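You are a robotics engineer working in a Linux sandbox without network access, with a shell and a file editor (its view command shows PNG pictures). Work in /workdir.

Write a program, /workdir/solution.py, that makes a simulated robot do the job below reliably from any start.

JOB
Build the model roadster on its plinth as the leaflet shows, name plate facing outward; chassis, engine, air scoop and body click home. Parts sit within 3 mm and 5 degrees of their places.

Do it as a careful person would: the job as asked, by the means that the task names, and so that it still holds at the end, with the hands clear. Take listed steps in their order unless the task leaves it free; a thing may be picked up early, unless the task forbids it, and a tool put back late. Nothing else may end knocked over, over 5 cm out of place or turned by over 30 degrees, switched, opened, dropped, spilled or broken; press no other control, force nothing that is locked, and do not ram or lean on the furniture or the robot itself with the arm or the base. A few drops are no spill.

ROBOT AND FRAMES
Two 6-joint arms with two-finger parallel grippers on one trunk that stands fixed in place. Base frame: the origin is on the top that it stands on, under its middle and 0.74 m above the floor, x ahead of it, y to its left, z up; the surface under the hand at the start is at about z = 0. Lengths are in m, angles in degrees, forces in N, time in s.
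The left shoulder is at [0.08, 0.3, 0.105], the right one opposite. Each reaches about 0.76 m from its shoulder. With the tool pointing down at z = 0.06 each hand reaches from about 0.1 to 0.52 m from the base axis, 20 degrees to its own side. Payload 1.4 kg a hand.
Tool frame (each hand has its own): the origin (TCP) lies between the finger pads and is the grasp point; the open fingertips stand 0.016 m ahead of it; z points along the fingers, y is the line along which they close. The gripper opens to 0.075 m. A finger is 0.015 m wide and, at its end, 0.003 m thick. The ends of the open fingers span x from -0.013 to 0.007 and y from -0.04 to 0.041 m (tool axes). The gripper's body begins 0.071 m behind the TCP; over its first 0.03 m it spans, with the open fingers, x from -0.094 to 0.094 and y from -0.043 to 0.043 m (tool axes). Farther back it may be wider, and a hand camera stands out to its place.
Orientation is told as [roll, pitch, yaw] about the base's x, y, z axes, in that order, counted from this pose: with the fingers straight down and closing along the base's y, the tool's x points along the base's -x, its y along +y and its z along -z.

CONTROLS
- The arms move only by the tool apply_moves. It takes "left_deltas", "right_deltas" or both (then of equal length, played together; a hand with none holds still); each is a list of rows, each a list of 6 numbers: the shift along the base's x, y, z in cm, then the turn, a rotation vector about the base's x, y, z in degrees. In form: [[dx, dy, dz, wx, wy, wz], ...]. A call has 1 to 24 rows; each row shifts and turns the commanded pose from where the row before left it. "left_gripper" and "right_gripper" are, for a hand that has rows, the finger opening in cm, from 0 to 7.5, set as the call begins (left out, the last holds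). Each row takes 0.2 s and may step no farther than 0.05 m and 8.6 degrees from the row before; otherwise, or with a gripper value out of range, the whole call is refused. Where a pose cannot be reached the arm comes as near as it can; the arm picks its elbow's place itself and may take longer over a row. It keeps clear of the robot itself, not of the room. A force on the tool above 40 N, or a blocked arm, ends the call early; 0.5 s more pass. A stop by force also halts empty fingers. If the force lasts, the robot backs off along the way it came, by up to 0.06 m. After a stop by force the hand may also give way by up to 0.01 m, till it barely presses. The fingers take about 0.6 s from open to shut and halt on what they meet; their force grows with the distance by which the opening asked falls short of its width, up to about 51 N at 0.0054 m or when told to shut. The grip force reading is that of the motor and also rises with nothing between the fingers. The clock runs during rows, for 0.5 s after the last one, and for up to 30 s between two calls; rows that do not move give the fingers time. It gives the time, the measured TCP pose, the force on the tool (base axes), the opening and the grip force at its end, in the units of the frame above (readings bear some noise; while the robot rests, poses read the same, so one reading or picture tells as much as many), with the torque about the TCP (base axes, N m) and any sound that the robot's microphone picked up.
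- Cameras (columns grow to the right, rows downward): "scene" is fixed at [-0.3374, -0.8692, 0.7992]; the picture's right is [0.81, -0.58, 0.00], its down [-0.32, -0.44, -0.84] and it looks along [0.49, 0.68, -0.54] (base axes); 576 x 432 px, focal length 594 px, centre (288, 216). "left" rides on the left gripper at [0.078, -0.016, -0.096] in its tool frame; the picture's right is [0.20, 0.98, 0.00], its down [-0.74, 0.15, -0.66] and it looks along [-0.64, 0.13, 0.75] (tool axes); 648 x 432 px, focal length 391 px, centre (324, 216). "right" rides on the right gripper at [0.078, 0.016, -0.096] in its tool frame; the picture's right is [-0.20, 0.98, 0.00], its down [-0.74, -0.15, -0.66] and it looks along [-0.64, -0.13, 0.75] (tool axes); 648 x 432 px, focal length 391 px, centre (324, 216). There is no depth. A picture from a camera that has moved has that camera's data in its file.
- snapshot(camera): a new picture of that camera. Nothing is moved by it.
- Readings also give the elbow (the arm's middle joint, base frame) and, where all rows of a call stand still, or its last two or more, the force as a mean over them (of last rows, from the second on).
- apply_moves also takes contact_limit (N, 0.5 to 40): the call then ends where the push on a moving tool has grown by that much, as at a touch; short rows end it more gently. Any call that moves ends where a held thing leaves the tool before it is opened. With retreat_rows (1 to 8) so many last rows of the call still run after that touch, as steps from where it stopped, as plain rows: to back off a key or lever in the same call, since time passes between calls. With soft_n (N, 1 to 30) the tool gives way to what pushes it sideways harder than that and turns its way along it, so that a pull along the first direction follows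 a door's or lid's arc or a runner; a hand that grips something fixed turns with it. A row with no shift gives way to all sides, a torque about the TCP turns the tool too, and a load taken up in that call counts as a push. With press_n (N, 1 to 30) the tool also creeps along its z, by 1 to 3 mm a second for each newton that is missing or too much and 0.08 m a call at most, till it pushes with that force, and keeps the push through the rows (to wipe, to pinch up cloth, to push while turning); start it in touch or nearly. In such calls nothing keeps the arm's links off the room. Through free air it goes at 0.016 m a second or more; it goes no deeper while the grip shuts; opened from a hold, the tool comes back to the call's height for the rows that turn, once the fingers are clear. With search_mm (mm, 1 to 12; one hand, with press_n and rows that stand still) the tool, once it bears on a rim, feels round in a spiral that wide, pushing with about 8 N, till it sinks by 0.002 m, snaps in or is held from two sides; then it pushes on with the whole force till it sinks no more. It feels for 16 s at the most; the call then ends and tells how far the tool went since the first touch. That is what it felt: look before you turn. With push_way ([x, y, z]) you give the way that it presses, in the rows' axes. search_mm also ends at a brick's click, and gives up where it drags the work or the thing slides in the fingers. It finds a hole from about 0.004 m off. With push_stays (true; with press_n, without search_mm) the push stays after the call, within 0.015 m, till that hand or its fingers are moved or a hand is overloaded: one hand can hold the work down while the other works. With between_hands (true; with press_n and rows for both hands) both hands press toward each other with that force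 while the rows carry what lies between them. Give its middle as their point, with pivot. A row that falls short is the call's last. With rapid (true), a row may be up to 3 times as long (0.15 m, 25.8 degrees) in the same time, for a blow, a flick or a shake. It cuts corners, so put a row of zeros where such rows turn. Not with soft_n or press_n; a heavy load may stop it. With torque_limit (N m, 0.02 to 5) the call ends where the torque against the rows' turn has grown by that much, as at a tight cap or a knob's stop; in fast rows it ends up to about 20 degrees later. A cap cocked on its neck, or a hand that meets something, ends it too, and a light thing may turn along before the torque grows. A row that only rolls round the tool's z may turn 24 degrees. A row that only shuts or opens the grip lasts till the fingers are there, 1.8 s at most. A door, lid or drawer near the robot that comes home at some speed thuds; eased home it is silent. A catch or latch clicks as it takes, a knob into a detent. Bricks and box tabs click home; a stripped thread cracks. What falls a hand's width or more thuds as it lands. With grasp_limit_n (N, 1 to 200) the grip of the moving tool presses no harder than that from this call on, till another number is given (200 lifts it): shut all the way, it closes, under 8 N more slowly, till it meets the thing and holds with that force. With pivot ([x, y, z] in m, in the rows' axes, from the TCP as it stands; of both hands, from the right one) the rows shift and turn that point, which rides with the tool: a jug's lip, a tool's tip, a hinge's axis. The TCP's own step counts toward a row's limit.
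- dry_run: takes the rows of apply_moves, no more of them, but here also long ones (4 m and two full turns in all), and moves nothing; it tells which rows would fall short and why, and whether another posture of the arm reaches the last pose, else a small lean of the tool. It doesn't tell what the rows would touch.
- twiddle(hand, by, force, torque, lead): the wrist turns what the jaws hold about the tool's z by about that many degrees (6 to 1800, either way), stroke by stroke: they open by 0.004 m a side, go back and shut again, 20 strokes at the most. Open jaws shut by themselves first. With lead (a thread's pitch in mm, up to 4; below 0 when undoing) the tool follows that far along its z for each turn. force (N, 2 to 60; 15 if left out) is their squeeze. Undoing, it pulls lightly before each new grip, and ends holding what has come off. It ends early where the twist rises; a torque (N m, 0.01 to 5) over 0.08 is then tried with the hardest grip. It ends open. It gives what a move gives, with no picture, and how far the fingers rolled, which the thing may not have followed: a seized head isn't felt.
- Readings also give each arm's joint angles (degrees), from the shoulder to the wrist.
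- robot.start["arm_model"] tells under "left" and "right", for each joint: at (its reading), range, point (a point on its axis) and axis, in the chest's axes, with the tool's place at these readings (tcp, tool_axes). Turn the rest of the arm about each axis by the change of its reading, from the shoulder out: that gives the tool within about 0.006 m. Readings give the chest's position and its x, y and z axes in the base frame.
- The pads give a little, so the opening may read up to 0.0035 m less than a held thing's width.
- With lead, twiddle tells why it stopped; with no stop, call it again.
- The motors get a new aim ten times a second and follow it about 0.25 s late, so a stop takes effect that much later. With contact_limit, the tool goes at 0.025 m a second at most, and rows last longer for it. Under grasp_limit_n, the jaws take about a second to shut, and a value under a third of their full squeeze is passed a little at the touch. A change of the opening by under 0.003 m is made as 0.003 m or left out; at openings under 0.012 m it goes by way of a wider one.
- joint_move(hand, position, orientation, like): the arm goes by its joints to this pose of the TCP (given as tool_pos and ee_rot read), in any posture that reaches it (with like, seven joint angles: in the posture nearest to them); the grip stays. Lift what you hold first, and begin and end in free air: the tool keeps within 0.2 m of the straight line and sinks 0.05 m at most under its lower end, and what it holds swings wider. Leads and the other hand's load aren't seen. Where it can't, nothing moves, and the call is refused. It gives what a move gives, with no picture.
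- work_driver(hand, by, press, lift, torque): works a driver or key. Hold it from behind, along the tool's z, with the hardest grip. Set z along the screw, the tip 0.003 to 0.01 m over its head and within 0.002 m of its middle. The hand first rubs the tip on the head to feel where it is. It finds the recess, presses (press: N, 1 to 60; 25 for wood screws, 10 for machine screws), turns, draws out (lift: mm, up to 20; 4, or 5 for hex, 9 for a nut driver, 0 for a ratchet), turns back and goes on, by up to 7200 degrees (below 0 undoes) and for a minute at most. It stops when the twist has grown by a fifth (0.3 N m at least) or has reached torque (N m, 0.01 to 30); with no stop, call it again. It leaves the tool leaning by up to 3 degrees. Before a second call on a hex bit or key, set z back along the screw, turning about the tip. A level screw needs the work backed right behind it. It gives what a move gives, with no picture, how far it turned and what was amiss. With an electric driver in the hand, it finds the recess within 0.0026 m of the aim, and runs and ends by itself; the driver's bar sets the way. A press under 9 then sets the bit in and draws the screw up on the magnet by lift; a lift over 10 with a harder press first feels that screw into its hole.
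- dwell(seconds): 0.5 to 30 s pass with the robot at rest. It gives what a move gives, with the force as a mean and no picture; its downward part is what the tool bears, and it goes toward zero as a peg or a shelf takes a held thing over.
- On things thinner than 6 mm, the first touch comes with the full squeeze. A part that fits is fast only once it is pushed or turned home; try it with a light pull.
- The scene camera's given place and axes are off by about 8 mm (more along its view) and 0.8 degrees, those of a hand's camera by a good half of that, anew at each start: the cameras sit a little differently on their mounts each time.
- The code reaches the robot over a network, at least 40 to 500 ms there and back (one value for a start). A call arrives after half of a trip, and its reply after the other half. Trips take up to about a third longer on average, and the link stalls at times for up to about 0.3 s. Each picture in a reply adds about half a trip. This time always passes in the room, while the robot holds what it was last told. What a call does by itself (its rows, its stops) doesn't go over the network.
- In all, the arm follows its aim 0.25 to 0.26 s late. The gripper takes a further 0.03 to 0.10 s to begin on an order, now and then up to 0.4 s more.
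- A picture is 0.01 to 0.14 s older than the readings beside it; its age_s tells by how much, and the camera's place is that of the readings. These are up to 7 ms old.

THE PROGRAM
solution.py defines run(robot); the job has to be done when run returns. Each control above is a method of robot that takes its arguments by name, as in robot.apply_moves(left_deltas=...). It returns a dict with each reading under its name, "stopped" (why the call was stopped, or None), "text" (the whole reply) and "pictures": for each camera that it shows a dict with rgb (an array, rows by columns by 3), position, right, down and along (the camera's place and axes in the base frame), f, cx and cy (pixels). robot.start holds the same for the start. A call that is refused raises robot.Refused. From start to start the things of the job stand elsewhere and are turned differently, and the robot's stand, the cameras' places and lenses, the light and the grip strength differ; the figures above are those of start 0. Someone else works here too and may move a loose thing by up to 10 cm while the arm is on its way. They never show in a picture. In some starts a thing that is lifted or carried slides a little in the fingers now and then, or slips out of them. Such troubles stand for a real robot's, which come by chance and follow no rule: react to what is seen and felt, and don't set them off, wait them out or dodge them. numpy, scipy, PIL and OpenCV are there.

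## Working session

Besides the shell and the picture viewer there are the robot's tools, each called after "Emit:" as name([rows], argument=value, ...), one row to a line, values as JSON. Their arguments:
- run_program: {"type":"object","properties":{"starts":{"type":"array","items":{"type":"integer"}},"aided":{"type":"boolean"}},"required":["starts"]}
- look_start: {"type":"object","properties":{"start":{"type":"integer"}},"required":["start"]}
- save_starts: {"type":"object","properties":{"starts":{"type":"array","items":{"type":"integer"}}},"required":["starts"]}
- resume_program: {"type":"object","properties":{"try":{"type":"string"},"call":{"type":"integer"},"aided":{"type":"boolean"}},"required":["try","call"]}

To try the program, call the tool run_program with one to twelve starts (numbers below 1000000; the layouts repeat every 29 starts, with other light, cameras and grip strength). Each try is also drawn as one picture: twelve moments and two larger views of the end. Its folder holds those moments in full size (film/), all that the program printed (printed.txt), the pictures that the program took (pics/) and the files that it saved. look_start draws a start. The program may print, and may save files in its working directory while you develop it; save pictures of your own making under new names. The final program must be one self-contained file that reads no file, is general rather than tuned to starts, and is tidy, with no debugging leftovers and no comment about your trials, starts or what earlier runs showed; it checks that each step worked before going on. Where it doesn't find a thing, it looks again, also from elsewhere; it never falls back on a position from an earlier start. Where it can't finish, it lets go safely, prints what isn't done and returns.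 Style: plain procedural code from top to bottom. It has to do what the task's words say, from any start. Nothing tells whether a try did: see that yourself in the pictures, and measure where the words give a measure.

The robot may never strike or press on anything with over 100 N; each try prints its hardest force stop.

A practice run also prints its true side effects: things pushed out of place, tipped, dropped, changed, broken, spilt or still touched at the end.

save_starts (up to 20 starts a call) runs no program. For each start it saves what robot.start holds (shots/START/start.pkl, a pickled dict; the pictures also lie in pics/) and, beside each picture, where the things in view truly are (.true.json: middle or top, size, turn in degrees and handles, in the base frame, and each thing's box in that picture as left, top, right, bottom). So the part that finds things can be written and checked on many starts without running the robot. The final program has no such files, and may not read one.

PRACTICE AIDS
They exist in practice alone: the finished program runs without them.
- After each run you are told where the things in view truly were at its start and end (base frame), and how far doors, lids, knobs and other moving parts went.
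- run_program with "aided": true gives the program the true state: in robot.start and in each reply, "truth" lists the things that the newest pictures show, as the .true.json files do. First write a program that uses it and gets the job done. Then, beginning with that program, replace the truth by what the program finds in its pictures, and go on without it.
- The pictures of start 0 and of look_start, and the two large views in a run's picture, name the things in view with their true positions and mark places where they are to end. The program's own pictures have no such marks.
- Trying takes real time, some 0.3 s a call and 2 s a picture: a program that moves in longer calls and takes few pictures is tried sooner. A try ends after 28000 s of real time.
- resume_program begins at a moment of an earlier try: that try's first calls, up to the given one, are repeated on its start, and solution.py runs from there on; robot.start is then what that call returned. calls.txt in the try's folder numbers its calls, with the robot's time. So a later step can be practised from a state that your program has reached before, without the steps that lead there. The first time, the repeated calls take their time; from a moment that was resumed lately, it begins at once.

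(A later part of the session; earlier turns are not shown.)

```bash
cd /workdir; cat src/45_move.py src/50_see.py src/55_colour.py
```

```text
# ---------------------------------------------------------------- moving

PLAY = np.radians([0.13, 0, 0, 0, 0.1, 0.1])
LAG = np.radians([0.15, 0.32, 0.2, 0.21, 0.18, 0.19]) + PLAY
USUAL_ERRORS = np.r_[0, 0, 0, np.radians([0, -0.9, 0]), np.zeros(6), np.radians([0, 0.03, 0.03, 0.27, 0.27, 0]), -0.9 * MM, 0, -1.5 * MM, 0, 0, 0]


def read_pose(reply, hand):
    R = Rotation.from_euler("xyz", reply[hand + "_ee_rot"], degrees=True).as_matrix()
    return pose(R @ DOWNWARD, reply[hand + "_tool_pos"])


def camera_pose(shot):
    return pose(Rotation.from_matrix(np.c_[shot["right"], shot["down"], shot["along"]]).as_matrix(), shot["position"])


def new_arm(robot, hand):
    tool = read_pose(robot.start, hand)
    angles = solve(SIDES[hand], tool)
    mount = inv(tool) @ camera_pose(robot.start["pictures"][hand])
    return {"robot": robot, "hand": hand, "side": SIDES[hand], "angles": angles, "aim": angles, "bias": np.zeros(6),
            "errors": USUAL_ERRORS, "read_mount": mount, "mount": mount, "opening": robot.start[hand + "_opening"],
            "load": None, "barred": [], "clicked": False}


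def mirrored(arm, degrees):
    """Joint angles given for the left arm, for either arm."""
    return np.radians(degrees) * np.array([arm["side"], 1, 1, 1, arm["side"], arm["side"]])


def tool_now(arm):
    return tool_at(arm, arm["angles"])


def follow_motors(arm, tool):
    """Take in a reading of the tool's pose; a joint with play moves only once its motor has crossed that."""
    motors = solve(arm["side"], tool)
    arm["angles"] = arm["angles"].clip(motors - PLAY, motors + PLAY)


def stops_along(arm, path):
    """Joint angles, a row apart, that take the commanded pose through these."""
    stops, pace = [arm["aim"]], 0.7 if arm["load"] else 1
    for goal in path:
        fine = links(arm["side"], np.linspace(stops[-1], goal, 9))[:, 6]
        count = 8 * max(max(d / 0.04, a / (7.5 * DEG)) for d, a in map(apart, fine, fine[1:])) / pace
        stops += list(np.linspace(stops[-1], goal, int(count) + 2)[1:])
    return np.array(stops)


def drive(arm, path, opening=None):
    """Command the arm through joint angles. Tells whether it ran to their end."""
    hand, stops = arm["hand"], stops_along(arm, path)
    grip = {} if opening is None else {hand + "_gripper": float(np.clip(opening * 100, 0, 7.5))}
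    for some in (stops[first:first + 25] for first in range(0, len(stops) - 1, 24)):
        poses = links(arm["side"], some)[:, 6]
        rows = {hand + "_deltas": [(between(A, B) / np.repeat([0.01, DEG], 3)).tolist() for A, B in zip(poses, poses[1:])]}
        if own_room(arm, some, 0.075).min() < 0.03 and "short" in arm["robot"].dry_run(**rows)["text"]:
            arm["barred"].append(path[-1])
            return False
        reply = arm["robot"].apply_moves(**rows, **grip)
        follow_motors(arm, read_pose(reply, hand))
        arm["aim"], arm["opening"] = some[-1], reply[hand + "_opening"]
        arm["clicked"] |= "snap" in reply["text"]
        if reply["stopped"] or "short" in reply["text"]:
            arm["aim"], arm["bias"] = arm["angles"], np.zeros(6)
            return False
    return True


def set_fingers(arm, opening):
    return drive(arm, [arm["aim"]] * 5, opening)


def lag_between(begin, end):
    """By how much the joints trail their command after a move."""
    return LAG * np.tanh((end - begin) / (0.12 * DEG))


def learn_bias(arm, begin):
    """Learn from a move through free air by how much the joints stand off their command, their lag aside."""
    miss = arm["aim"] - arm["angles"] - lag_between(begin, arm["angles"]) - arm["bias"]
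    arm["bias"] = arm["bias"] + 0.25 * miss.clip(-0.6 * DEG, 0.6 * DEG)


def glide(arm, goal, step=0.004):
    """Move the tool straight to a pose, allowing for the lag of the joints."""
    begin = tool_now(arm)
    move = between(begin, goal)
    count = int(max(np.linalg.norm(move[:3]), 0.15 * np.linalg.norm(move[3:])) / step) + 1
    path = angles_for(arm, np.array([nudged(begin, move * k / count) for k in range(1, count + 1)]))
    return leeway(path).min() > 0 and drive(arm, list(path + lag_between(arm["angles"], path[-1]) + arm["bias"]))


def settle(arm, goal, within=MM, tries=3):
    """Bring the tool to a pose in free air, as nearly as friction lets it. Tells whether it came near."""
    for k in range(tries + 1):
        miss, begin = between(tool_now(arm), goal), arm["angles"]
        if k == tries or np.linalg.norm(miss[:3] * (1, 1, 0.6)) < within and np.linalg.norm(miss[3:]) < DEG:
            return np.linalg.norm(miss[:3]) < 0.005
        if not glide(arm, goal):
            return False
        learn_bias(arm, begin)


def push(arm, stances, force, point):
    """Wind the joints up from each of these tool poses in turn, so that the tool presses down at a point with this force."""
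    angles = angles_for(arm, np.array(stances))
    aims = angles + arm["bias"] - force * jacobian(arm, angles[0], point)[2] / STIFFNESS
    if not np.isfinite(aims).all():
        return False
    aims = aims.clip(LOWEST + DEG, HIGHEST - DEG)
    return drive(arm, [(arm["aim"] + aims[0]) / 2, *aims, aims[-1]])


def holding(arm):
    """Whether the fingers stand as far apart as the part that they took."""
    return abs(arm["opening"] - arm["width"] + 0.0015) < 0.0035 and arm["opening"] > 0.001


# ---------------------------------------------------------------- pictures and the arms' own errors

TONES = (np.sqrt(np.arange(256) / 255) * 255 * 256).astype(np.uint16)
EXPECTED_ERRORS = np.r_[[8 * MM] * 3, [0.7 * DEG] * 3, np.radians([1, 1, 1, 2.5, 2.5, 2.5]),
                        np.radians([0.01, 0.1, 0.1, 0.5, 0.5, 0.01]), [1.5 * MM] * 3, [0.4 * DEG] * 3]
WOBBLE = np.diag(np.repeat([0.5 * MM, 0.15 * DEG], 3) ** 2)


def snap(arm):
    shot = arm["robot"].snapshot(camera=arm["hand"])["pictures"][arm["hand"]]
    follow_motors(arm, camera_pose(shot) @ inv(arm["read_mount"]))
    picture = {"arm": arm, "angles": arm["angles"], "opening": arm["opening"], "rgb": shot["rgb"], "f": shot["f"],
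               "centre": np.array([shot["cx"], shot["cy"]]) - 0.5, "pose": tool_now(arm) @ arm["mount"],
               "tone": cv2.GaussianBlur(TONES[shot["rgb"]], (0, 0), 0.6)}
    picture["free"] = beside_gripper(picture)
    return picture


def beside_gripper(picture):
    """Mask of the pixels that the camera's own gripper leaves free."""
    own = dict(picture, pose=picture["arm"]["mount"])
    mask = np.zeros(picture["rgb"].shape[:2], np.uint8)
    pieces = [corners * MM + (0, s * picture["opening"] / 2, 0) for s in (-1, 1) for corners, _, _ in finger_shape(s)]
    for corners in pieces + [block((-93, 12), both(46), (-85, -69)) * MM]:
        cv2.fillConvexPoly(mask, cv2.convexHull(np.rint(project(own, corners)[0]).astype(np.int32)), 1)
    mask[[0, -1]] = mask[:, [0, -1]] = 1
    return cv2.dilate(mask, np.ones((7, 7), np.uint8)) == 0


def find_mount(arm, pictures):
    """Find how the camera sits on its gripper from the outline of the fingers."""
    free = np.zeros(pictures[0]["free"].shape, bool)
    free[3:300, 3:-3] = True
    tone = np.mean([picture["tone"] for picture in pictures], 0, dtype=np.float32)
    still = dict(pictures[0], pose=arm["read_mount"], free=free, tone=tone)
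    fingers = [(build(finger_shape(s), 1.5), pose(p=(0, s * still["opening"] / 2, 0))) for s in (-1, 1)]
    begins = [pose(p=arm["read_mount"][:3, :3] @ (x, y, z) * MM) for x in (-5, 0, 5) for y in (-5, 0, 5) for z in (-9, 0, 9)]
    fits = [fit(fingers, T, [still], (), belief(12, 0.5), np.eye(4), (8, 4, 2), 120) for T in begins]
    T = fit(fingers, max(fits, key=lambda f: f[1])[0], [still], (), belief(12, 0.5), np.eye(4), (1.5, 1, 1))[0]
    arm["mount"] = inv(T) @ arm["read_mount"]
    for picture in pictures:
        picture["free"] = beside_gripper(picture)
        picture["pose"] = tool_at(arm, picture["angles"]) @ arm["mount"]


def error_effects(arm, angles, point):
    """How each of the arm's errors moves and turns a thing at this point that the camera sees."""
    frames = true_links(arm, angles)

    def turning(axes, origins):
        return np.c_[np.cross(axes, point - origins), axes]

    def sliding(axes):
        return np.c_[axes, 0 * axes]

    joints, tool_axes = turning(joint_axes(frames), frames[:6, :3, 3]), frames[6, :3, :3].T
    sag = joints * gravity_torques(links(arm["side"], angles))[:, None]
    return np.vstack([sliding(np.eye(3)), turning(np.eye(3), shoulder(arm["side"])), joints, sag,
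                      sliding(tool_axes), turning(tool_axes, frames[6, :3, 3])]).T


def sighting(picture, mark, T, firmness):
    """Record that a picture shows a landmark at pose T."""
    return {"arm": picture["arm"], "angles": picture["angles"], "mark": mark, "local": inv(picture["pose"]) @ T,
            "weights": firmness @ np.linalg.inv(np.eye(6) + WOBBLE @ firmness)}


def calibrate(arms, sightings, rounds=4):
    """Adjust the arms' errors and the poses of the landmarks, which lie flat on the table, until all sightings agree."""
    marks = list({id(s["mark"]): s["mark"] for s in sightings}.values())
    first = {id(arm): 24 * k for k, arm in enumerate(arms)} | {id(mark): 48 + 6 * k for k, mark in enumerate(marks)}
    flat = belief((500, 500, 0.1), (0.03, 0.03, 90))
    for k in range(rounds):
        H = block_diag(*[np.diag(EXPECTED_ERRORS ** -2)] * 2, *[flat] * len(marks))
        pull = H @ np.concatenate([USUAL_ERRORS - arm["errors"] for arm in arms] + [between(m["pose"], levelled(m["pose"])) for m in marks])
        for s in sightings:
            arm, mark = s["arm"], s["mark"]
            miss = between(tool_at(arm, s["angles"]) @ arm["mount"] @ s["local"], mark["pose"])
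            s["misfit"] = miss @ s["weights"] @ miss
            weights = s["weights"] / (1 + s["misfit"] / (15 * 8 ** max(rounds - 3 - k, 0)))
            J = np.c_[error_effects(arm, s["angles"], mark["pose"][:3, 3]), -np.eye(6)]
            index = np.r_[first[id(arm)] + np.arange(24), first[id(mark)] + np.arange(6)]
            H[np.ix_(index, index)] += J.T @ weights @ J
            pull[index] += J.T @ weights @ miss
        step = np.linalg.solve(H, pull)
        for arm in arms:
            arm["errors"] = arm["errors"] + step[first[id(arm)]:][:24]
        for mark in marks:
            mark["pose"] = nudged(mark["pose"], step[first[id(mark)]:][:6])


def levelled(T, z=0.0):
    return pose(spin(2, heading(T)), (T[0, 3], T[1, 3], z))


# ---------------------------------------------------------------- colours

HUES = (np.arange(-1.6, 1.3, 0.0125), np.arange(-0.35, 1.6, 0.0125), np.arange(-2.8, 1, 0.15))
LOGS = np.log(np.arange(256) + 6.0).astype(np.float32)
ANY, CHROME = map(list(PAINTS).index, ("any", "chrome"))


def paint_tables():
    """For each paint the log likelihood of each colour, in twentieths. Chrome may look just like the table."""
    a, b, light = np.meshgrid(*[h.astype(np.float32) for h in HUES], indexing="ij", sparse=True)
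    tables = []
    for run, spread, (low, high) in PAINTS.values():
        run = np.array(run, np.float32)
        line = np.vstack([run] + [np.linspace(p, q, 30) for p, q in zip(run, run[1:])])
        off = ((a - line[:, 0]) ** 2 + (b - line[:, 1]) ** 2).min(2, keepdims=True)
        variance = spread ** 2 + (0.008 * np.exp(-light)) ** 2
        area = 2 * np.pi * variance + np.linalg.norm(np.diff(run, axis=0), axis=1).sum() * np.sqrt(2 * np.pi * variance)
        shade = np.exp(-0.5 * ((light - light.clip(low, high)) / 0.2) ** 2) / (high - low + 0.5)
        tables.append((20 * np.log((1 + off / variance / 8) ** -5 / area * shade + 0.05)).clip(-127, 127).astype(np.int8).ravel())
    tables[CHROME] = np.maximum(tables[CHROME], tables[0])
    return np.array(tables)


LIKELY = paint_tables()


def hues(rgb):
    logs = LOGS[rgb]
    return np.stack([logs[..., 0] - logs[..., 1], logs[..., 1] - logs[..., 2], logs[..., 1]], -1)


def find_grey(arm, pictures):
    """Find how this camera shows the table: the commonest colour on it."""
    points = np.mgrid[0.08:0.6:0.008, -0.55:0.55:0.008, :1].reshape(3, -1).T
    seen = np.vstack([hues(cv2.blur(p["rgb"], (5, 5)).reshape(-1, 3)[pixel_of(p, points[in_view(p, points)])]) for p in pictures])
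    counts, a, b = np.histogram2d(seen[:, 0], seen[:, 1], 80, [(-0.2, 0.2)] * 2)
    i, j = np.unravel_index(cv2.GaussianBlur(counts, (0, 0), 2).argmax(), counts.shape)
    arm["grey"] = np.median(seen[np.hypot(seen[:, 0] - a[i], seen[:, 1] - b[j]) < 0.03], 0)


def colour_codes(picture):
    """For each pixel its place in the paint tables."""
    if "codes" not in picture:
        relative = hues(cv2.GaussianBlur(picture["rgb"], (0, 0), 0.9)) - picture["arm"]["grey"]
        index = [np.rint((relative[..., k] - h[0]) / (h[1] - h[0])).astype(np.int32) for k, h in enumerate(HUES)]
        picture["codes"] = np.ravel_multi_index(index, [len(h) for h in HUES], mode="clip").astype(np.int32)
    return picture["codes"]


def fill(image, picture, corners, value):
    """Paint the outline of a convex shape."""
    pixels, depth = project(picture, corners)
    if depth.min() <= 0.02:
        ends = corners[depth > 0.02, None], corners[None, depth <= 0.02]
        far, near = (carry(inv(picture["pose"]), end)[..., 2:] for end in ends)
        cuts = ends[0] + (ends[1] - ends[0]) * (far - 0.02) / (far - near)
        pixels = project(picture, np.vstack([ends[0][:, 0], cuts.reshape(-1, 3)]))[0]
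    if len(pixels):
        cv2.fillConvexPoly(image, cv2.convexHull(np.rint(pixels).astype(np.int32)), value)


def backdrop(picture, things):
    """The picture with what it would show of the table and these things alone; ANY marks what tells nothing."""
    labels = np.full(picture["free"].shape, ANY, np.uint8)
    fill(labels, picture, block((20, 680), both(600), (0, 0)) * MM, 0)
    floors = [thing for thing in things if thing["kind"] in FLOORS]
    for thing in floors:
        for corners in thing["model"]["solids"]:
            fill(labels, picture, carry(thing["pose"], corners), int(thing["model"]["paints"][0]))
    rims = cv2.morphologyEx(labels, cv2.MORPH_GRADIENT, np.ones((5, 5), np.uint8)) > 0
    covered = np.zeros_like(labels)
    for thing in things:
        for corners in thing["model"]["solids"] * (thing["kind"] not in FLOORS):
            fill(covered, picture, carry(thing["pose"], corners), 1)
    telling = picture["free"] & (labels != ANY) & (cv2.dilate(covered, np.ones((5, 5), np.uint8)) == 0)
    codes = colour_codes(picture)
    usual = LIKELY.take(codes + labels * np.int32(LIKELY.shape[1]))
    usual[rims] = LIKELY[:3, codes[rims]].max(0)
    return dict(picture, usual=usual, telling=telling)


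def evidence(view, points, paints):
    """From -1 to 1, how much better the paints explain the colours at these points than the backdrop does."""
    at = pixel_of(view, points)
    gain = LIKELY.take(view["codes"].take(at) + np.int32(paints * LIKELY.shape[1])).astype(np.int16) - view["usual"].take(at)
    telling = view["telling"].take(at)
    return gain.clip(-50, 50) / np.float32(50) * (telling & (paints != ANY)), telling


def paints_facing(paints, normals):
    """Chrome shows its own colour only where it faces up; elsewhere it mirrors what is round it."""
    return np.where((paints == CHROME) & (normals[..., 2] < 0.7), ANY, paints)


def colour_scores(model, poses, views, count=120):
    """For many poses the evidence of the model's paints, and how many whole views of it that rests on."""
    index = np.flatnonzero(model["paint"] != ANY)[:count]
    R, p = poses[:, :3, :3].astype(np.float32), poses[:, None, :3, 3].astype(np.float32)
    points = model["spot"][index].astype(np.float32) @ R.transpose(0, 2, 1) + p
    normals = model["normal"][index].astype(np.float32) @ R.transpose(0, 2, 1)
    total, shown, paints = np.zeros(len(poses)), np.zeros(len(poses)), paints_facing(model["paint"][index], normals)
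    for view in views:
        to_eye = unit(view["pose"][:3, 3] - carry_each(poses, model["middle"])).astype(np.float32)
        facing = np.maximum(normals @ to_eye[:, :, None], 0)[..., 0] * (4 / len(index))
        gain, telling = evidence(view, points, paints)
        total += (gain * facing).sum(1)
        shown += (telling * facing).sum(1)
    return total, shown
```

```bash
cd /workdir; cat src/60_find.py
```

```text
# ---------------------------------------------------------------- finding things

CHANCE = np.random.default_rng(1)
FIELD = np.mgrid[0.06:0.62:0.004, -0.54:0.54:0.004].transpose(1, 2, 0)


def new_thing(kind, T):
    return {"kind": kind, "model": KIT[kind], "pose": T, "built": None}


def bodies(things, but=()):
    return [(thing["model"], thing["pose"]) for thing in things if not any(thing is other for other in but)]


def relief(things, all_of_them=False):
    """Height map, a mm to the cell, of what a loose part may lie on, or of all things."""
    heights = np.zeros((700, 1200), np.float32)
    solids = [carry(thing["pose"], corners) for thing in things if all_of_them or thing["built"] or thing["kind"] in FLOORS
              for corners in thing["model"]["solids"][: 1 if "board" in thing["kind"] and not all_of_them else None]]
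    for corners in sorted(solids, key=lambda c: c[:, 2].max()):
        cv2.fillConvexPoly(heights, cv2.convexHull(np.rint(corners[:, 1::-1] / MM + (600, 0)).astype(np.int32)), corners[:, 2].max())
    return heights


def height_at(heights, points):
    cells = (points[..., :2] / MM + (0.5, 600.5)).astype(int)
    return heights[cells[..., 0].clip(0, 699), cells[..., 1].clip(0, 1199)]


def lowered(model, poses, heights):
    """The poses let down until they touch, and how far their weight is above the highest ground beneath."""
    feet = carry_each(poses, model["feet"])
    ground = height_at(heights, feet)
    poses = shifted(poses, (ground - feet[..., 2]).max(-1)[..., None] * UP)
    return poses, carry_each(poses, model["weight"])[..., 2] - ground.max(-1)


def likely_places(model, views, heights, count):
    """Places on the table where the views agree on the model's main paint."""
    paint = np.bincount(model["paint"][model["paint"] != ANY]).argmax()
    size = np.ptp(model["corners"], axis=0)
    points = np.float32(np.dstack([FIELD, height_at(heights, FIELD) + min(size[2] / 2, 0.012)]))
    gains, telling = zip(*[evidence(view, points, paint) for view in views])
    heat = (np.sum(np.maximum(gains, -0.2), 0) / (np.sum(telling, 0) + 1)).clip(0).astype(np.float32)
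    blur = np.median(size) / 0.012
    heat = cv2.GaussianBlur(heat, (0, 0), blur) - 0.7 * cv2.GaussianBlur(heat, (0, 0), 2 * model["radius"] / 0.006)
    peaks = np.argwhere((heat == cv2.dilate(heat, np.ones((9, 9)))) & (heat > max(0.3 * heat.max(), 0.005)))
    return [np.float64(points[i, j]) for i, j in sorted(peaks, key=lambda at: -heat[at[0], at[1]])[:count]]


def best_views(views, model, point, count):
    """The views that show most of what lies at this point, and largest."""
    cloud = point + np.vstack([np.zeros(3), np.eye(3), -np.eye(3)]) * model["radius"] * (0.7, 0.7, 0.2)
    worth = [view["telling"].take(pixel_of(view, cloud)).mean() ** 2 / np.linalg.norm(view["pose"][:3, 3] - point) for view in views]
    return [views[k] for k in np.argsort(worth)[::-1][:count] if worth[k] > 0.3]


def climb(model, poses, views, heights, steps, keep, tilt=1.0, count=120):
    """Shift and turn resting poses at random towards better colour scores. Returns those kept, best first."""
    sitting = lowered(model, poses, np.zeros((700, 1200), np.float32))[1]
    for step in steps:
        moves = CHANCE.normal(size=(len(poses), 9, 6)) * step * np.r_[1, 1, 0, np.array([0.6 * tilt, 0.6 * tilt, 0.8]) / model["radius"]]
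        moves[:, 0], moves[:, :6, 3:5] = 0, 0
        R = Rotation.from_rotvec(moves[..., 3:].reshape(-1, 3)).as_matrix().reshape(-1, 9, 3, 3) @ poses[:, None, :3, :3]
        tried, raised = lowered(model, pose(R, carry_each(poses, model["middle"])[:, None] + moves[..., :3] - R @ model["middle"]), heights)
        total, shown = colour_scores(model, tried.reshape(-1, 4, 4), views, count)
        scores = (total - 0.15 * shown * ((raised - sitting[:, None]) / MM).clip(0).ravel()).reshape(-1, 9)
        order = np.argsort(-scores.max(1))[: max(keep, int(0.7 * len(poses)))]
        poses, sitting = tried[order, scores.argmax(1)[order]], sitting[order]
    return poses


def like(model, T, near):
    """The pose that looks the same as T and is turned least from near."""
    options = T @ model["alike"]
    T = options[np.einsum("kij,ij->k", options[:, :3, :3], near[:3, :3]).argmax()]
    if model["round"] is not None:
        about = turn_of(T[:3, :3].T @ near[:3, :3])[model["round"]]
        T = T @ pose(spin(model["round"], about))
    return T


def gap_between(model, A, B):
    """Distance between the middles and angle between two poses of a model, its likenesses aside."""
    return apart(like(model, A, B) @ pose(p=model["middle"]), B @ pose(p=model["middle"]))


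def lettering(view, T):
    """From -1 to 1, whether the view shows the dark line of letters where the name plate at this pose has it."""
    points = carry(T, np.array([[(x, -2, z) for x in np.arange(-21, 21, 0.5)] for z in (17, 12.3, 21.7)]) * MM)
    facing, seen = unit(T[:3, 3] - view["pose"][:3, 3]) @ T[:3, 1], in_view(view, points).all(0)
    if facing < 0.25 or seen.mean() < 0.4:
        return 0.0
    line, below, above = LOGS[view["rgb"][..., 0].take(pixel_of(view, points[:, seen]))].mean(1)
    return facing * np.clip((min(below, above) - line - 0.025) / 0.025, -1, 1)


def red_dots(view, T):
    """From -1 to 1, whether the view shows the two red dots where the air scoop at this pose has them."""
    patch = [(0, 0, 0), (0, 1, 0), (0, -1, 0), (0, 0, 1), (0, 0, -1)]
    points = carry(T, (np.array([(11.2, y, z) for z in (10.5, 4.2) for y in both(3.1)])[:, None] + patch) * MM)
    facing = unit(view["pose"][:3, 3] - T[:3, 3]) @ T[:3, 0]
    if facing < 0.2 or not in_view(view, points).all():
        return 0.0
    redness = hues(view["rgb"].reshape(-1, 3)[pixel_of(view, points)])[..., 0].mean(1)
    return 2 * facing * np.clip((redness[:2].min() - redness[2:].max() - 0.04) / 0.2, -1, 1)


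def merit(model, T, views, others):
    """How well the model at this pose shows in the views, by colours and edges, and in how many whole views."""
    total = shown = 0.0
    things = [(model, T)] + others
    telltale = np.bincount(model["paint"])[model["paint"]]
    telltale = np.sqrt(telltale.max() / telltale)
    for view in views:
        points, normals = carry(T, model["spot"][:500]), model["normal"][:500] @ T[:3, :3].T
        facing = (unit(view["pose"][:3, 3] - points) * normals).sum(1).clip(0) * 4 / len(points)
        index = np.flatnonzero(facing)
        index = index[unhidden(view, points[index], things)]
        gain, telling = evidence(view, points[index], paints_facing(model["paint"][index], normals[index]))
        total += gain @ (facing[index] * telltale[index])
        shown += (0.5 + 0.5 * telling) @ facing[index]
        total += lettering(view, T) if model is KIT["name plate"] else red_dots(view, T) if model is KIT["air scoop"] else 0
        index = outline(view, model, T, things, 5000)
        if len(index) > 5:
            found = match_edges(view, carry(T, model["edge"][index]), model["way"][index] @ T[:3, :3].T, 1.2)[1]
            total += (found - 0.35) @ model["length"][index] / (3 * np.ptp(model["corners"], axis=0).sum()) * 2
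    return total / (shown + 0.5), shown


def nearby(things, point, reach):
    return [(model, T) for model, T in things if np.linalg.norm(carry(T, model["middle"]) - point) < model["radius"] + reach]


def spreads_for(model):
    return (3, 1.5, 1) if model["radius"] < 0.04 else (6, 3, 1.5, 1)


def scenery(things, point, reach):
    """What a part near this point may lie on, and what may hide it."""
    return {"heights": relief(things), "clutter": relief(things, True),
            "others": nearby(bodies([thing for thing in things if "board" not in thing["kind"]]), point, reach + 0.03)}


def laid_flat(model, T, scene):
    """The pose squared to the ground, if it is nearly so and the ground is level there; else None."""
    T = like(model, T, pose(spin(2, heading(T @ pose(spin(2, 90 * DEG))) - 90 * DEG))) if model["round"] == 1 else T
    axis = np.abs(T[2, :3]).argmax()
    R = turn(np.cross(T[:3, axis] * np.sign(T[2, axis]), UP)) @ T[:3, :3]
    flat = lowered(model, pose(R, carry(T, model["middle"]) - R @ model["middle"]), scene["heights"])[0]
    feet = carry(flat, model["feet"])[:, None] + spin(2, np.arange(4) * 90 * DEG)[:, 0] * 0.002
    level = np.ptp(height_at(scene["clutter"], feet)) < 0.5 * MM
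    return flat if level and apart(flat, T)[1] < 9 * DEG and abs(flat[2, 3] - T[2, 3]) < 0.005 else None


def inside(things, point):
    """Whether a point lies within any of these things."""
    depths = [(depth_in(model, carry(inv(T), [point]))[0], model["hole"]) for model, T in things]
    return any(depth[~hole].min() < -MM and depth[hole].min(initial=1) > 0 for depth, hole in depths)


def judged(model, poses, views, scene, count, racked=False):
    """The first few distinct poses laid on the views, as (merit, whole views, pose), best first."""
    found, begun = [], []
    for T in poses:
        if len(found) < count and all(d > 3 * MM or a > 15 * DEG for d, a in (gap_between(model, T, B) for B in begun)):
            begun.append(T)
            flat = laid_flat(model, T, scene)
            weights = belief((3, 3, 0.7), 1 if racked else (2.5, 2.5, 8) if flat is None else (0.2, 0.2, 8))
            T = fit([(model, np.eye(4))], T if flat is None else flat, views, scene["others"], weights, None, spreads_for(model), 200)[0]
            worth, shown = merit(model, T, views, scene["others"])
            clash = inside(scene["others"], carry(T, model["middle"]))
            found.append((worth + 0.03 * (T[2, 2] > 0.9) + 0.1 * racked - clash, shown, T))
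    return sorted(found, key=lambda guess: -guess[0])


def racks_of(kind, things):
    return [thing["pose"] @ RACKS[kind] for thing in things if thing["kind"] == "coach board" and kind in RACKS]


def guesses(kind, point, views, things, scene, count, known=()):
    """Poses of a part that may lie at this point, as (merit, whole views, pose), best first."""
    model = KIT[kind]
    turns = (spin(2, np.arange(16) * 22.5 * DEG)[:, None] @ model["rests"]).reshape(-1, 3, 3)
    turns = np.vstack([turns, np.tile(spin(2, np.arange(16) * 22.5 * DEG), (2, 1, 1))])
    anchors = (model["spot"][CHANCE.integers(len(model["spot"]), size=len(turns))] + model["middle"]) / 2
    begins = pose(turns, point - (turns @ anchors[..., None])[..., 0])
    racks = [T for T in racks_of(kind, things) if np.linalg.norm(T[:3, 3] - point) < 0.04]
    found = judged(model, racks, views, scene, 1, True) + judged(model, known, views, scene, 1)
    ring = point + spin(2, np.arange(16) * 22.5 * DEG)[:, 0] * model["radius"] * np.resize((0.2, 0.6), (16, 1))
    propped = (height_at(scene["clutter"], ring) - height_at(scene["heights"], ring)).max() > 0.004
    for heights in [scene["heights"]] + [scene["clutter"]] * int(propped):
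        poses = climb(model, begins, views, heights, np.geomspace(0.3 * model["radius"], 0.6 * MM, 9), 24)
        found += judged(model, poses, views, scene, count)
    return sorted(found, key=lambda guess: -guess[0])


def mistakable(model, T):
    """Poses in which the model's main piece fills about the same space as at T."""
    turns, low, high = Rotation.create_group("O").as_matrix(), model["solids"][0].min(0), model["solids"][0].max(0)
    turns = turns[np.abs(np.abs(turns) @ model["half"] - model["half"]).max(1) < 0.2 * model["half"].min() + 0.5 * MM]
    return T @ pose(turns, (low + high) / 2 - turns @ (low + high) / 2)


def spot_part(kind, pictures, things, in_vain):
    """The best guess at where a part lies, from pictures of the whole table, with its merit.

    A place counts the less, the more often it was looked at in vain.
    """
    model, heights = KIT[kind], relief(things)
    views = [backdrop(picture, things) for picture in pictures]
    found = [(-9.0, None)]
    for point in likely_places(model, views, heights, 3 + len(in_vain)) + [T[:3, 3] for T in racks_of(kind, things)]:
        chosen, scene = best_views(views, model, point, 4), scenery(things, point, model["radius"])
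        if chosen:
            options = guesses(kind, point, chosen, things, scene, 3)
            options += judged(model, mistakable(model, options[0][2]), chosen, scene, 8 * (kind == "air scoop"))
            found += [(worth - 0.3 * sum(np.linalg.norm(carry(T, model["middle"]) - place) < 0.025 for place in in_vain), T)
                      for worth, _, T in options]
    return max(found, key=lambda guess: guess[0])


def slab_of(kind):
    """The flat block that a board or the plinth chiefly is."""
    model = build([(KIT[kind]["solids"][0] / MM, list(PAINTS)[KIT[kind]["paints"][0]], "sharp")], 3)
    top = model["normal"][:, 2] > 0.5
    model.update({key: model[key][top] for key in ("spot", "normal", "paint")}, feet=model["corners"], weight=model["middle"])
    return model


def find_floors(arms, pictures):
    """Find the boards and the plinth, and from them the arms' errors."""
    flat = np.zeros((700, 1200), np.float32)
    views = [backdrop(picture, []) for picture in pictures]
    floors, sightings = [], []
    for kind, side, turns in zip(FLOORS, (1, -1, 0), ([-90], [-90], range(0, 180, 15))):
        slab = slab_of(kind)
        points = [p for p in likely_places(slab, views, flat, 4) if p[1] * side >= 0]
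        poses = np.array([pose(spin(2, a * DEG), p) for p in points for a in turns])
        T = climb(slab, poses, views, flat, np.geomspace(0.03, 0.003, 10), 3, 0, 300)[0]
        floors.append(dict(new_thing(kind, T), model=slab))
    for spreads in ((6, 3, 1.5), (6, 3, 1.5, 1), (2, 1, 1), (1.5, 1)):
        rough, sightings = not sightings, []
        for picture, view in zip(pictures, views):
            for floor in floors:
                model, T = floor["model"], floor["pose"]
                if in_view(picture, carry(T, model["spot"][:200])).mean() < 0.12:
                    continue
                if rough:
                    T = climb(model, np.array([T] * 3), [view], flat, np.geomspace(0.012, 0.001, 14), 2, 0, 800)[0]
                T, found, firmness = fit([(model, np.eye(4))], T, [picture], (), belief(8, 2), None, spreads, 400)
                if found > 0.45:
                    sightings.append(sighting(picture, floor, T, firmness))
        calibrate(arms, sightings, 6)
        for picture in pictures:
            picture["pose"] = tool_at(picture["arm"], picture["angles"]) @ picture["arm"]["mount"]
        if spreads == (2, 1, 1):
            for floor, count in zip(floors, (2, 4, 2)):
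                face_floor(floor, pictures, count)
    return floors, sightings


def face_floor(floor, pictures, count):
    """Tell from its fittings which of its likely ways round a board or the plinth lies."""
    model, middle = KIT[floor["kind"]], floor["model"]["middle"]

    def fittings_found(T):
        found = []
        for picture in pictures:
            index = outline(picture, model, T, [(model, T)])
            index = index[model["piece"][index] > 0]
            if len(index):
                found += list(match_edges(picture, carry(T, model["edge"][index]), model["way"][index] @ T[:3, :3].T, 1.5)[1])
        return np.mean(found or 0)

    turns = spin(2, np.arange(count) * 2 * np.pi / count)
    floor.update(model=model, pose=max(floor["pose"] @ pose(turns, middle - turns @ middle), key=fittings_found))


def find_leaflet(pictures, floors):
    """Stand the leaflet where it covers the most pixels of paper and the fewest of table."""
    eyes, rays, gains = [], [], []
    for view in (backdrop(picture, floors) for picture in pictures):
        pixels = np.argwhere(view["telling"][::14, ::14])[:, ::-1] * 14
        rays.append(sight(view, pixels))
        eyes.append(np.broadcast_to(view["pose"][:3, 3], rays[-1].shape))
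        gains.append(evidence(view, eyes[-1] + rays[-1], list(PAINTS).index("paper"))[0])
    eyes, rays, gains = map(np.concatenate, (eyes, rays, gains))
    options = []
    for yaw in np.radians([-12, -6, 0, 6, 12]):
        axes = spin(2, yaw) @ spin(1, LEAN)
        eye, ray = eyes @ axes, rays @ axes
        for x in np.arange(0.3, 0.62, 0.006):
            foot = np.array([x, 0, 0]) @ spin(1, LEAN)
            hits = eye - foot + ray * (foot[0] - eye[:, [0]]) / np.maximum(ray[:, [0]], 1e-3)
            sums, ends = np.histogram(hits[:, 1], 200, (-0.5, 0.5), weights=gains * (hits[:, 2] > 0))
            covered = np.convolve(sums, np.ones(84), "valid")
            options.append((covered.max(), x, ends[covered.argmax() + 42], yaw))
    _, x, y, yaw = max(options)
    T = pose(spin(2, yaw)) @ pose(p=(x, y, 0))
    return new_thing("leaflet", fit([(KIT["leaflet"], np.eye(4))], T, pictures, (), belief((6, 6, 0.2), (0.1, 0.1, 3)), None, (6, 3, 1.5), 300)[0])
```

```bash
cd /workdir; cat src/70_plan.py src/80_look.py
```

```text
# ---------------------------------------------------------------- room and routes

PARK = (45, -15, 20, -25, 0, 0)
STAND_OFF = 0.04


def gaps(things, points, most):
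    """How far points are at least from the table and these things, up to a most."""
    flat = points.reshape(-1, 3)
    gap = np.minimum(flat[:, 2], most)
    for model, T in nearby(things, flat.mean(0), np.linalg.norm(np.ptp(flat, axis=0)) + most):
        local = (flat - T[:3, 3]) @ T[:3, :3]
        near = np.flatnonzero((np.abs(local - model["middle"]) - model["half"]).max(1) < gap)
        for some in np.array_split(near, 1 + len(near) // 5000) if len(near) else ():
            gap[some] = np.minimum(gap[some], depth_in(model, np.float32(local[some]))[:, ~model["hole"]].min(1))
    return gap.reshape(points.shape[:-1])


def other_arm(world, arm):
    return next(other for other in world["arms"] if other is not arm)


def room(world, arm, angles, opening, things, now=False):
    """For each row of joint angles the least gap between the arm and all else.

    That is as things are now, or else with an empty hand and the other arm parked.
    """
    points = finger_points(opening)
    if now and arm["load"]:
        points = np.vstack([points, carry(arm["held"], arm["load"]["model"]["feet"])])
    middles, radii = whole_arm(arm, angles, opening)
    other = other_arm(world, arm)
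    theirs, their_radii = whole_arm(other, other["angles"] if now else mirrored(other, PARK), other["opening"])
    spare = [gaps(things, carry_each(tool_at(arm, angles), points), 0.02), gaps(things, middles[:, :21], 0.07) - radii[:21] - 0.002,
             (cdist(middles.reshape(-1, 3), theirs) - their_radii).min(1).reshape(len(angles), -1) - radii - 0.025]
    return np.min([gap.min(1) for gap in spare] + [own_room(arm, angles, opening)], 0)


def route(world, arm, goal, opening):
    """Joint angles that lead freely from where the arm is to a goal, or None."""
    things, begin = bodies(world["things"], [arm["load"]]), arm["angles"]
    ends = room(world, arm, np.array([begin, goal]), opening, things, True)

    def raised(angles, by):
        return (angles + np.radians([0, -by, 0.2 * by, 0.4 * by, 0, 0])).clip(LOWEST + 2 * DEG, HIGHEST - 2 * DEG)

    def lifted(angles, by):
        return angles_for(arm, shifted(tool_at(arm, angles), by * UP))

    def tucked(angles, lean):
        return np.r_[angles[0], np.radians([lean, 5 - lean, -25, 0]), angles[5]]

    def free(a, b):
        count = int(np.abs((b - a) * (0.5, 0.5, 0.4, 0.25, 0.2, 0.1)).sum() / 0.008) + 2
        stops = np.linspace(a, b, count)
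        places = tool_at(arm, stops)[:, :3, 3]
        needed = np.min([gap - 0.002 + 0.15 * np.linalg.norm(places - tool_at(arm, end)[:3, 3], axis=1)
                         for gap, end in zip(ends, (begin, goal))], 0).clip(None, 0.016)
        return all((room(world, arm, stops[k::4], opening, things, True) > needed[k::4]).all() for k in range(min(4, count)))

    stops = [begin, goal] + [f(end, by) for end in (begin, goal) for f, amounts in
                             ((lifted, (0.04, 0.09)), (raised, (10, 25)), (tucked, (-15, -40))) for by in amounts]
    stops = np.array([stop for k, stop in enumerate(stops) if k < 2 or leeway(stop) > 1])
    lengths = cdist(*[stops * (1, 1, 1, 0.6, 0.5, 0.3)] * 2) + 0.15
    tested = set()
    while True:
        before = dijkstra(lengths, indices=0, return_predecessors=True)[1]
        if before[1] < 0:
            return None
        chain = [1]
        while chain[0]:
            chain.insert(0, before[chain[0]])
        for leg in zip(chain, chain[1:]):
            if leg not in tested and not free(*stops[list(leg)]):
                lengths[leg] = np.inf
                break
            tested.add(leg)
        else:
            return stops[chain]


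def travel(world, arm, goal, opening=None):
    """Go to joint angles by a free route. Tells whether the arm got there."""
    if leeway(goal) < 0:
        return False
    way = route(world, arm, goal, arm["opening"] if opening is None else opening)
    if way is not None and drive(arm, [stop + arm["bias"] for stop in way[1:] for _ in range(2)], opening):
        learn_bias(arm, way[-2])
        return True
    if not arm["load"] or holding(arm):
        arm["barred"].append(goal)
    return False


def park(world, arm):
    goal = mirrored(arm, PARK)
    return np.abs(arm["angles"] - goal).max() < 3 * DEG or travel(world, arm, goal)


def backed(tool, by):
    return tool @ pose(p=(0, 0, -by))


def posture_costs(arm, angles):
    """What speaks against these joint angles: limits nearby, and postures that the arm was barred from."""
    spare = leeway(angles)
    costs = np.where(spare > 3, ((14 - spare).clip(0) / 6) ** 2, np.inf)
    for barred in arm["barred"]:
        costs = costs + 4 * (np.abs(np.nan_to_num(angles) - barred).max(-1) < 12 * DEG)
    return costs


# ---------------------------------------------------------------- choosing grasps

def grasps_of(kind):
    """All tool poses, in the part's frame, that grip it cleanly, with their widths, bites and costs."""
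    model, grasps = KIT[kind], []
    if "grasps" not in model:
        for point, axis, width, bite, cost in GRIPS[kind]:
            for flip in (1, -1)[: 2 if model["round"] != 2 else 1]:
                y = flip * np.eye(3)[axis]
                for z in spin(axis, np.arange(48) * 7.5 * DEG)[:, :, (axis + 1) % 3]:
                    tool = pose(np.c_[np.cross(y, z), y, z], np.multiply(point, MM)) @ pose(p=(0, 0, (bite - 16) * MM))
                    fingers = np.vstack([carry(backed(tool, by), finger_points((width + 2) * MM)) for by in (0, 0.008, 0.016)])
                    if depth_in(model, fingers)[:, ~model["hole"]].min() > 0.3 * MM:
                        grasps += [(S @ tool, width * MM, bite * MM, cost) for S in model["alike"][: 1 if model["round"] is None else 24]]
        model["grasps"] = tuple(map(np.array, zip(*grasps)))
    return model["grasps"]


def reach_costs(arm, tools):
    """What speaks against tool poses, as far as that is told without regard to other things."""
    costs = np.full(tools.shape[:-2], np.inf, np.float32)
    hull = np.array([(-0.094, 0, -0.052), (-0.096, 0, -0.085), (0.1, 0, -0.1), (0.006, 0, 0.016), (-0.004, 0, 0.016)])
    lowest = (tools[..., 2, :3] @ hull.T).min(-1) + tools[..., 2, 3]
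    index = np.nonzero((tools[..., 2, 2] < -0.42) & (lowest > 0.5 * MM))
    tools = tools[index]
    tilt, glance = np.arccos(-tools[:, 2, 2].clip(-1, 1)), np.arccos((tools[:, 2, :3] @ (0.6, 0, -0.8)).clip(-1, 1))
    costs[index] = (tilt / (32 * DEG)) ** 2 + (glance / (70 * DEG)) ** 4 + posture_costs(arm, angles_for(arm, tools))
    return costs


def stance(world, arm, thing, T, grasp, width, built):
    """Cost of taking or leaving a part at pose T by this grasp, and how wide the fingers open for it."""
    tool = T @ grasp
    things = bodies(world["things"], [thing])
    coming = angles_for(arm, np.array([backed(tool, by) for by in np.linspace(0, STAND_OFF, 5)]))
    rising = angles_for(arm, shifted(tool, np.linspace(0, 0.045 if built else 0.03, 4)[:, None] * UP))
    cost = posture_costs(arm, np.vstack([coming, rising])).max() / 2
    if not np.isfinite(cost):
        return np.inf, 0
    cost += (max(0.025 - own_room(arm, coming, 0.075).min(), 0) / 0.012) ** 2
    lifting = room(world, arm, rising, width, things).min()
    options = []
    for slack, worry in ((0.003, 0), (0.005, 0)) if built else ((0.01, 0), (0.007, 0.3), (0.0045, 1.2)):
        opening = min(max(width + 2 * slack, 0.014), 0.075)
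        gap = min(lifting, room(world, arm, coming, opening, things).min())
        options.append((worry + (max(0.004 - gap, 0) / 0.002) ** 2 if gap > 0.6 * MM else np.inf, -opening))
    return cost + min(options)[0], -min(options)[1]


def lay_bys(world, thing):
    """Poses in which the part could be put down for another grasp."""
    model, others = thing["model"], [other for other in world["things"] if other is not thing]
    heights, clutter = relief(others), relief(others, True)
    clutter[:, :240], clutter[:, 960:] = [np.where(part > 0, part, 1) for part in (clutter[:, :240], clutter[:, 960:])]
    rough = cv2.morphologyEx(clutter, cv2.MORPH_GRADIENT, np.ones((17, 17), np.uint8)) + (clutter > 0.008)
    rests = model["rests"][1:] if thing["kind"] in ("windscreen", "name plate") else model["rests"]
    rests = np.array([R for k, R in enumerate(rests) if k == 0 or R[2] @ thing["pose"][2, :3] > 0.9 or np.abs(R[2]).max() > 0.99])
    count = 8000
    turns = spin(2, CHANCE.uniform(0, 2 * np.pi, count)) @ rests[CHANCE.integers(-len(rests), len(rests), count).clip(0)]
    places = CHANCE.uniform((0.15, -0.38, 0), (0.46, 0.38, 0), (count, 3))
    poses = pose(turns, places - turns @ model["middle"])
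    level = np.concatenate([height_at(rough, carry_each(some, model["feet"])).max(1) < MM for some in np.split(poses, 8)])
    poses = lowered(model, poses[level][:700], heights)[0]
    racks = [other["pose"] @ RACKS[thing["kind"]] @ pose(spin(2, a)) for other in others for a in (0, np.pi)
             if other["kind"] == "coach board" and thing["kind"] in ("windscreen", "name plate")]
    return np.concatenate([poses, np.reshape(racks, (-1, 4, 4))])


def plan(world, thing, goal):
    """The next carry of a part: straight to its goal, or to a lay-by from which it can get there. None if there is no way."""
    arms, model = world["arms"], thing["model"]
    grasps, widths, bites, dislikes = grasps_of(thing["kind"])
    states = np.concatenate([[thing["pose"]], goal @ model["alike"]])
    goals = len(states)

    def costs_at(poses):
        return np.array([[reach_costs(arm, T @ grasps) for arm in arms] for T in poses]) + np.float32(dislikes / 2)

    costs, openings, regrasp = costs_at(states), {}, 5.0
    while True:
        onward, target = costs[1:goals].min(0), costs[1:goals].argmin(0) + 1
        legs = [(onward, target, None)]
        for _ in range(3 if len(states) > goals else 0):
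            through = (costs[goals:] + onward).reshape(len(states) - goals, -1)
            ways = costs[goals:] + (through.min(1) + regrasp)[:, None, None]
            better = ways.min(0) < onward
            onward, target = np.where(better, ways.min(0), onward), np.where(better, ways.argmin(0) + goals, target)
            legs.append((onward, target, through.argmin(1)))
        total = costs[0] + onward
        if len(states) == goals and total.min() > costs[0].min() + costs[1:].min() + regrasp + 1.5:
            states = np.concatenate([states, lay_bys(world, thing)])
            if len(states) > goals:
                costs = np.concatenate([costs, costs_at(states[goals:])])
                continue
        if not np.isfinite(total.min()):
            return None
        stances, state, (a, g) = [], 0, np.unravel_index(total.argmin(), total.shape)
        for _, target, taken in legs[::-1]:
            stances += [(state, a, g), (target[a, g], a, g)]
            state = target[a, g]
            if state < goals:
                break
            a, g = np.unravel_index(taken[state - goals], total.shape)
        fresh = [key for key in stances if key not in openings]
        if not fresh:
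            (_, a, g), (state, _, _) = stances[:2]
            return {"arm": arms[a], "grasp": grasps[g], "width": widths[g], "bite": bites[g], "final": state < goals,
                    "origin": states[0], "target": states[state], "wide": openings[stances[0]], "loose": openings[stances[1]], "cost": total.min()}
        for state, a, g in fresh:
            near = np.flatnonzero(np.isfinite(costs[state, a]))
            for h in near[np.argsort(np.abs(grasps[near] - grasps[g]).sum((1, 2)))[:6]]:
                if (state, a, h) not in openings:
                    extra, openings[state, a, h] = stance(world, arms[a], thing, states[state], grasps[h], widths[h], 0 < state < goals)
                    costs[state, a, h] += extra


# ---------------------------------------------------------------- looking

SURVEY = ((40, 5, 15, -20, -50, 95), (10, -5, 35, -30, -55, 75), (-10, -10, 20, -15, 0, 80), (-35, 25, -20, -10, -10, 75),
          (-60, 0, 10, -25, 0, 100), (-60, -15, 15, -10, 5, 40), (-20, -15, 40, -20, 40, -85), (25, 5, 5, -15, -5, -110))
BY_SIZE = ("chassis", "body", "rear axle", "front axle", "engine", "radiator", "name plate", "spare wheel", "seat", "windscreen", "air scoop")
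POSTURES = np.array([spin(2, yaw * DEG) @ spin(1, a * DEG) @ spin(0, b * DEG) @ DOWNWARD
                     for yaw in range(0, 360, 15) for a in (-45, -30, -15, 0, 15, 30) for b in (-40, -20, 0, 20, 40)])


def first_survey(robot):
    """Look over the whole table with both hands, and learn the arms' errors and where everything lies."""
    arms = [new_arm(robot, hand) for hand in SIDES]
    pictures = []
    for arm in arms:
        drive(arm, [mirrored(arm, (0, 0, 10, -15, 0, 0)), mirrored(arm, PARK)], 0.075)
    for arm in arms:
        own = []
        for degrees in SURVEY:
            drive(arm, [mirrored(arm, degrees)] * 2)
            own.append(snap(arm))
        drive(arm, [mirrored(arm, PARK)] * 2)
        find_mount(arm, own)
        find_grey(arm, own)
        pictures += own
    floors, sightings = find_floors(arms, pictures)
    world = {"arms": arms, "things": floors + [find_leaflet(pictures, floors)], "plinth": floors[2], "in_vain": []}
    spot_parts(world, pictures)
    return world


def spot_parts(world, pictures):
    """Forget the loose parts and find them anew, the large ones first. For the part wanted next any guess is taken."""
    world["things"] = [thing for thing in world["things"] if thing["built"] or thing["kind"] not in GRIPS]
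    left = [step[0] for step in steps_left(world)]
    for kind in sorted(left, key=BY_SIZE.index):
        wanted = kind == left[0] and all(thing["built"] or thing["kind"] != kind for thing in world["things"])
        worth, T = spot_part(kind, pictures, world["things"], world["in_vain"] if wanted else [])
        if worth > (-0.5 if wanted else 0.15):
            world["things"].append(new_thing(kind, T))
    note("survey", world)


def survey_again(world):
    """Look over the whole table once more, from slightly other places, for whatever has been moved."""
    pictures = []
    for arm, other in zip(world["arms"], world["arms"][::-1]):
        park(world, other)
        for degrees in SURVEY:
            if travel(world, arm, mirrored(arm, degrees + CHANCE.uniform(-4, 4, 6)), 0.075):
                pictures.append(snap(arm))
    if not pictures:
        return
    views, flat = [backdrop(picture, []) for picture in pictures], relief([])
    for floor in world["things"][:len(FLOORS)]:
        things = car_of(world) if floor is world["plinth"] else [floor]
        group, slab = [(thing["model"], inv(floor["pose"]) @ thing["pose"]) for thing in things], slab_of(floor["kind"])
        poses = [pose(spin(2, heading(floor["pose"]) + a * DEG), p) for p in likely_places(slab, views, flat, 4)
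                 for a in (-20, 0, 20) if np.linalg.norm(p - floor["pose"][:3, 3]) < 0.16]
        poses = climb(slab, np.array(poses + [floor["pose"]]), views, flat, np.geomspace(0.02, 0.001, 12), 2, 0, 500)
        fits = [fit(group, T, pictures, (), belief((8, 8, 0.3), (0.1, 0.1, 3)), None, (6, 3, 1.5), 150) for T in (floor["pose"], poses[0])]
        T = fits[int(fits[1][1] > fits[0][1] + 0.05)][0]
        for thing, (_, L) in zip(things, group):
            thing["pose"] = T @ L
    spot_parts(world, pictures)


def middle_of(thing):
    return carry(thing["pose"], thing["model"]["middle"])


def look_at(world, thing, earlier=(), arms=None):
    """A picture of a thing from near by, from another side than the earlier ones; None if there is no such place."""
    point, distance = middle_of(thing), 0.165 + 0.9 * thing["model"]["radius"]
    others = bodies(world["things"], [thing])
    probes = carry(thing["pose"], thing["model"]["spot"][:12]) + 0.004 * UP
    options = []
    for arm in arms or world["arms"]:
        ray = arm["mount"][:3, :3] @ unit([0, -0.22, 1])
        to_eye = -POSTURES @ ray
        for reach in (distance, distance + 0.07):
            angles = angles_for(arm, pose(POSTURES, point - POSTURES @ (arm["mount"][:3, 3] + ray * reach)))
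            costs = posture_costs(arm, angles) / 3 + ((np.arcsin(to_eye[:, 2]) - 48 * DEG) / (20 * DEG)) ** 2 + 20 * (reach - distance)
            costs += 0.3 * np.abs(np.nan_to_num(angles) - arm["angles"]).max(1)
            for picture in earlier:
                costs += 4 * np.exp((to_eye @ unit(picture["pose"][:3, 3] - point) - 1) / 0.3)
            options += [(costs[k], arm, angles[k], point + to_eye[k] * reach) for k in np.flatnonzero(np.isfinite(costs))]
    tries = 0
    for _, arm, angles, eye in sorted(options, key=lambda option: option[0])[:400]:
        hidden = np.any([hidden_by(model, T, probes, eye) for model, T in nearby(others, point, 0.1)] + [np.zeros(12)], 0)
        if hidden.mean() > 0.5 or tool_at(arm, angles)[2, 3] < 0.065 or room(world, arm, angles[None], 0.075, bodies(world["things"]))[0] < 0.015:
            continue
        if all(other is arm or other["load"] or park(world, other) for other in world["arms"]) and travel(world, arm, angles, 0.075):
            return snap(arm)
        tries += 1
        if tries == 4:
            break
    return None


def examine(thing, pictures, others):
    """The poses in which a part may lie, going by pictures from near by, as (merit, whole views, pose), best first."""
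    model, point = thing["model"], middle_of(thing)
    views, scene = [backdrop(picture, others) for picture in pictures], scenery(others, point, model["radius"])
    found = guesses(thing["kind"], point, views, others, scene, 4, [thing["pose"]])
    T = found[0][2]
    for _ in range(2):
        for view in views:
            seen = fit([(model, np.eye(4))], T, [view], scene["others"], belief(1, 0.05), None, (3, 1.5), 200)[0]
            view["pose"] = shifted(view["pose"], T[:3, 3] - seen[:3, 3])
        T = judged(model, [T], views, scene, 1)[0][2]
    found = judged(model, [T, *mistakable(model, T), *[guess[2] for guess in found]], views, scene, 12)
    note("inspect", thing, views, found, pictures)
    return found


def inspect(world, thing):
    """Look at a loose part from several sides until it is clear how it lies. Tells whether it is there."""
    pictures = []
    for count in (3, 5):
        while len(pictures) < count and (picture := look_at(world, thing, pictures)):
            pictures.append(picture)
        found = examine(thing, pictures, [other for other in world["things"] if other is not thing]) if pictures else []
        if not found or found[0][0] < 0.25:
            return False
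        worth, _, thing["pose"] = found[0]
        if all(guess[0] < worth - 0.08 for guess in found if gap_between(thing["model"], guess[2], thing["pose"])[1] > 30 * DEG):
            break
    return True


def car_of(world):
    return [world["plinth"]] + [thing for thing in world["things"] if thing["built"]]


def refit_car(world, picture):
    return refit(world, car_of(world), picture, belief((3, 3, 1), (0.5, 0.5, 1.5))) > 0.45


def refit(world, things, picture, weights):
    """Lay things that belong together on a picture, and tell what share of their edges was found."""
    T = things[0]["pose"]
    group = [(thing["model"], inv(T) @ thing["pose"]) for thing in things]
    others = [thing for thing in world["things"] if "board" not in thing["kind"]]
    others = nearby(bodies(others, things), T[:3, 3], things[0]["model"]["radius"] + 0.05)
    begins = [shifted(T, (x * MM, y * MM, 0)) for x, y in ((0, 0), (3, 0), (-3, 0), (0, 3), (0, -3))]
    fits = [fit(group, begin, [picture], others, weights, T, (4, 2, 1), 150) for begin in begins]
    fitted = max(fits, key=lambda option: option[1] - 0.005 * apart(option[0], T)[0] / MM)[0]
    fitted, found, _ = fit(group, fitted, [picture], others, weights, T, (1.5, 1), 400)
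    note("refit", things, picture, fitted, found, others)
    if found > 0.45:
        for thing, (_, L) in zip(things, group):
            thing["pose"] = fitted @ L
    return found
```

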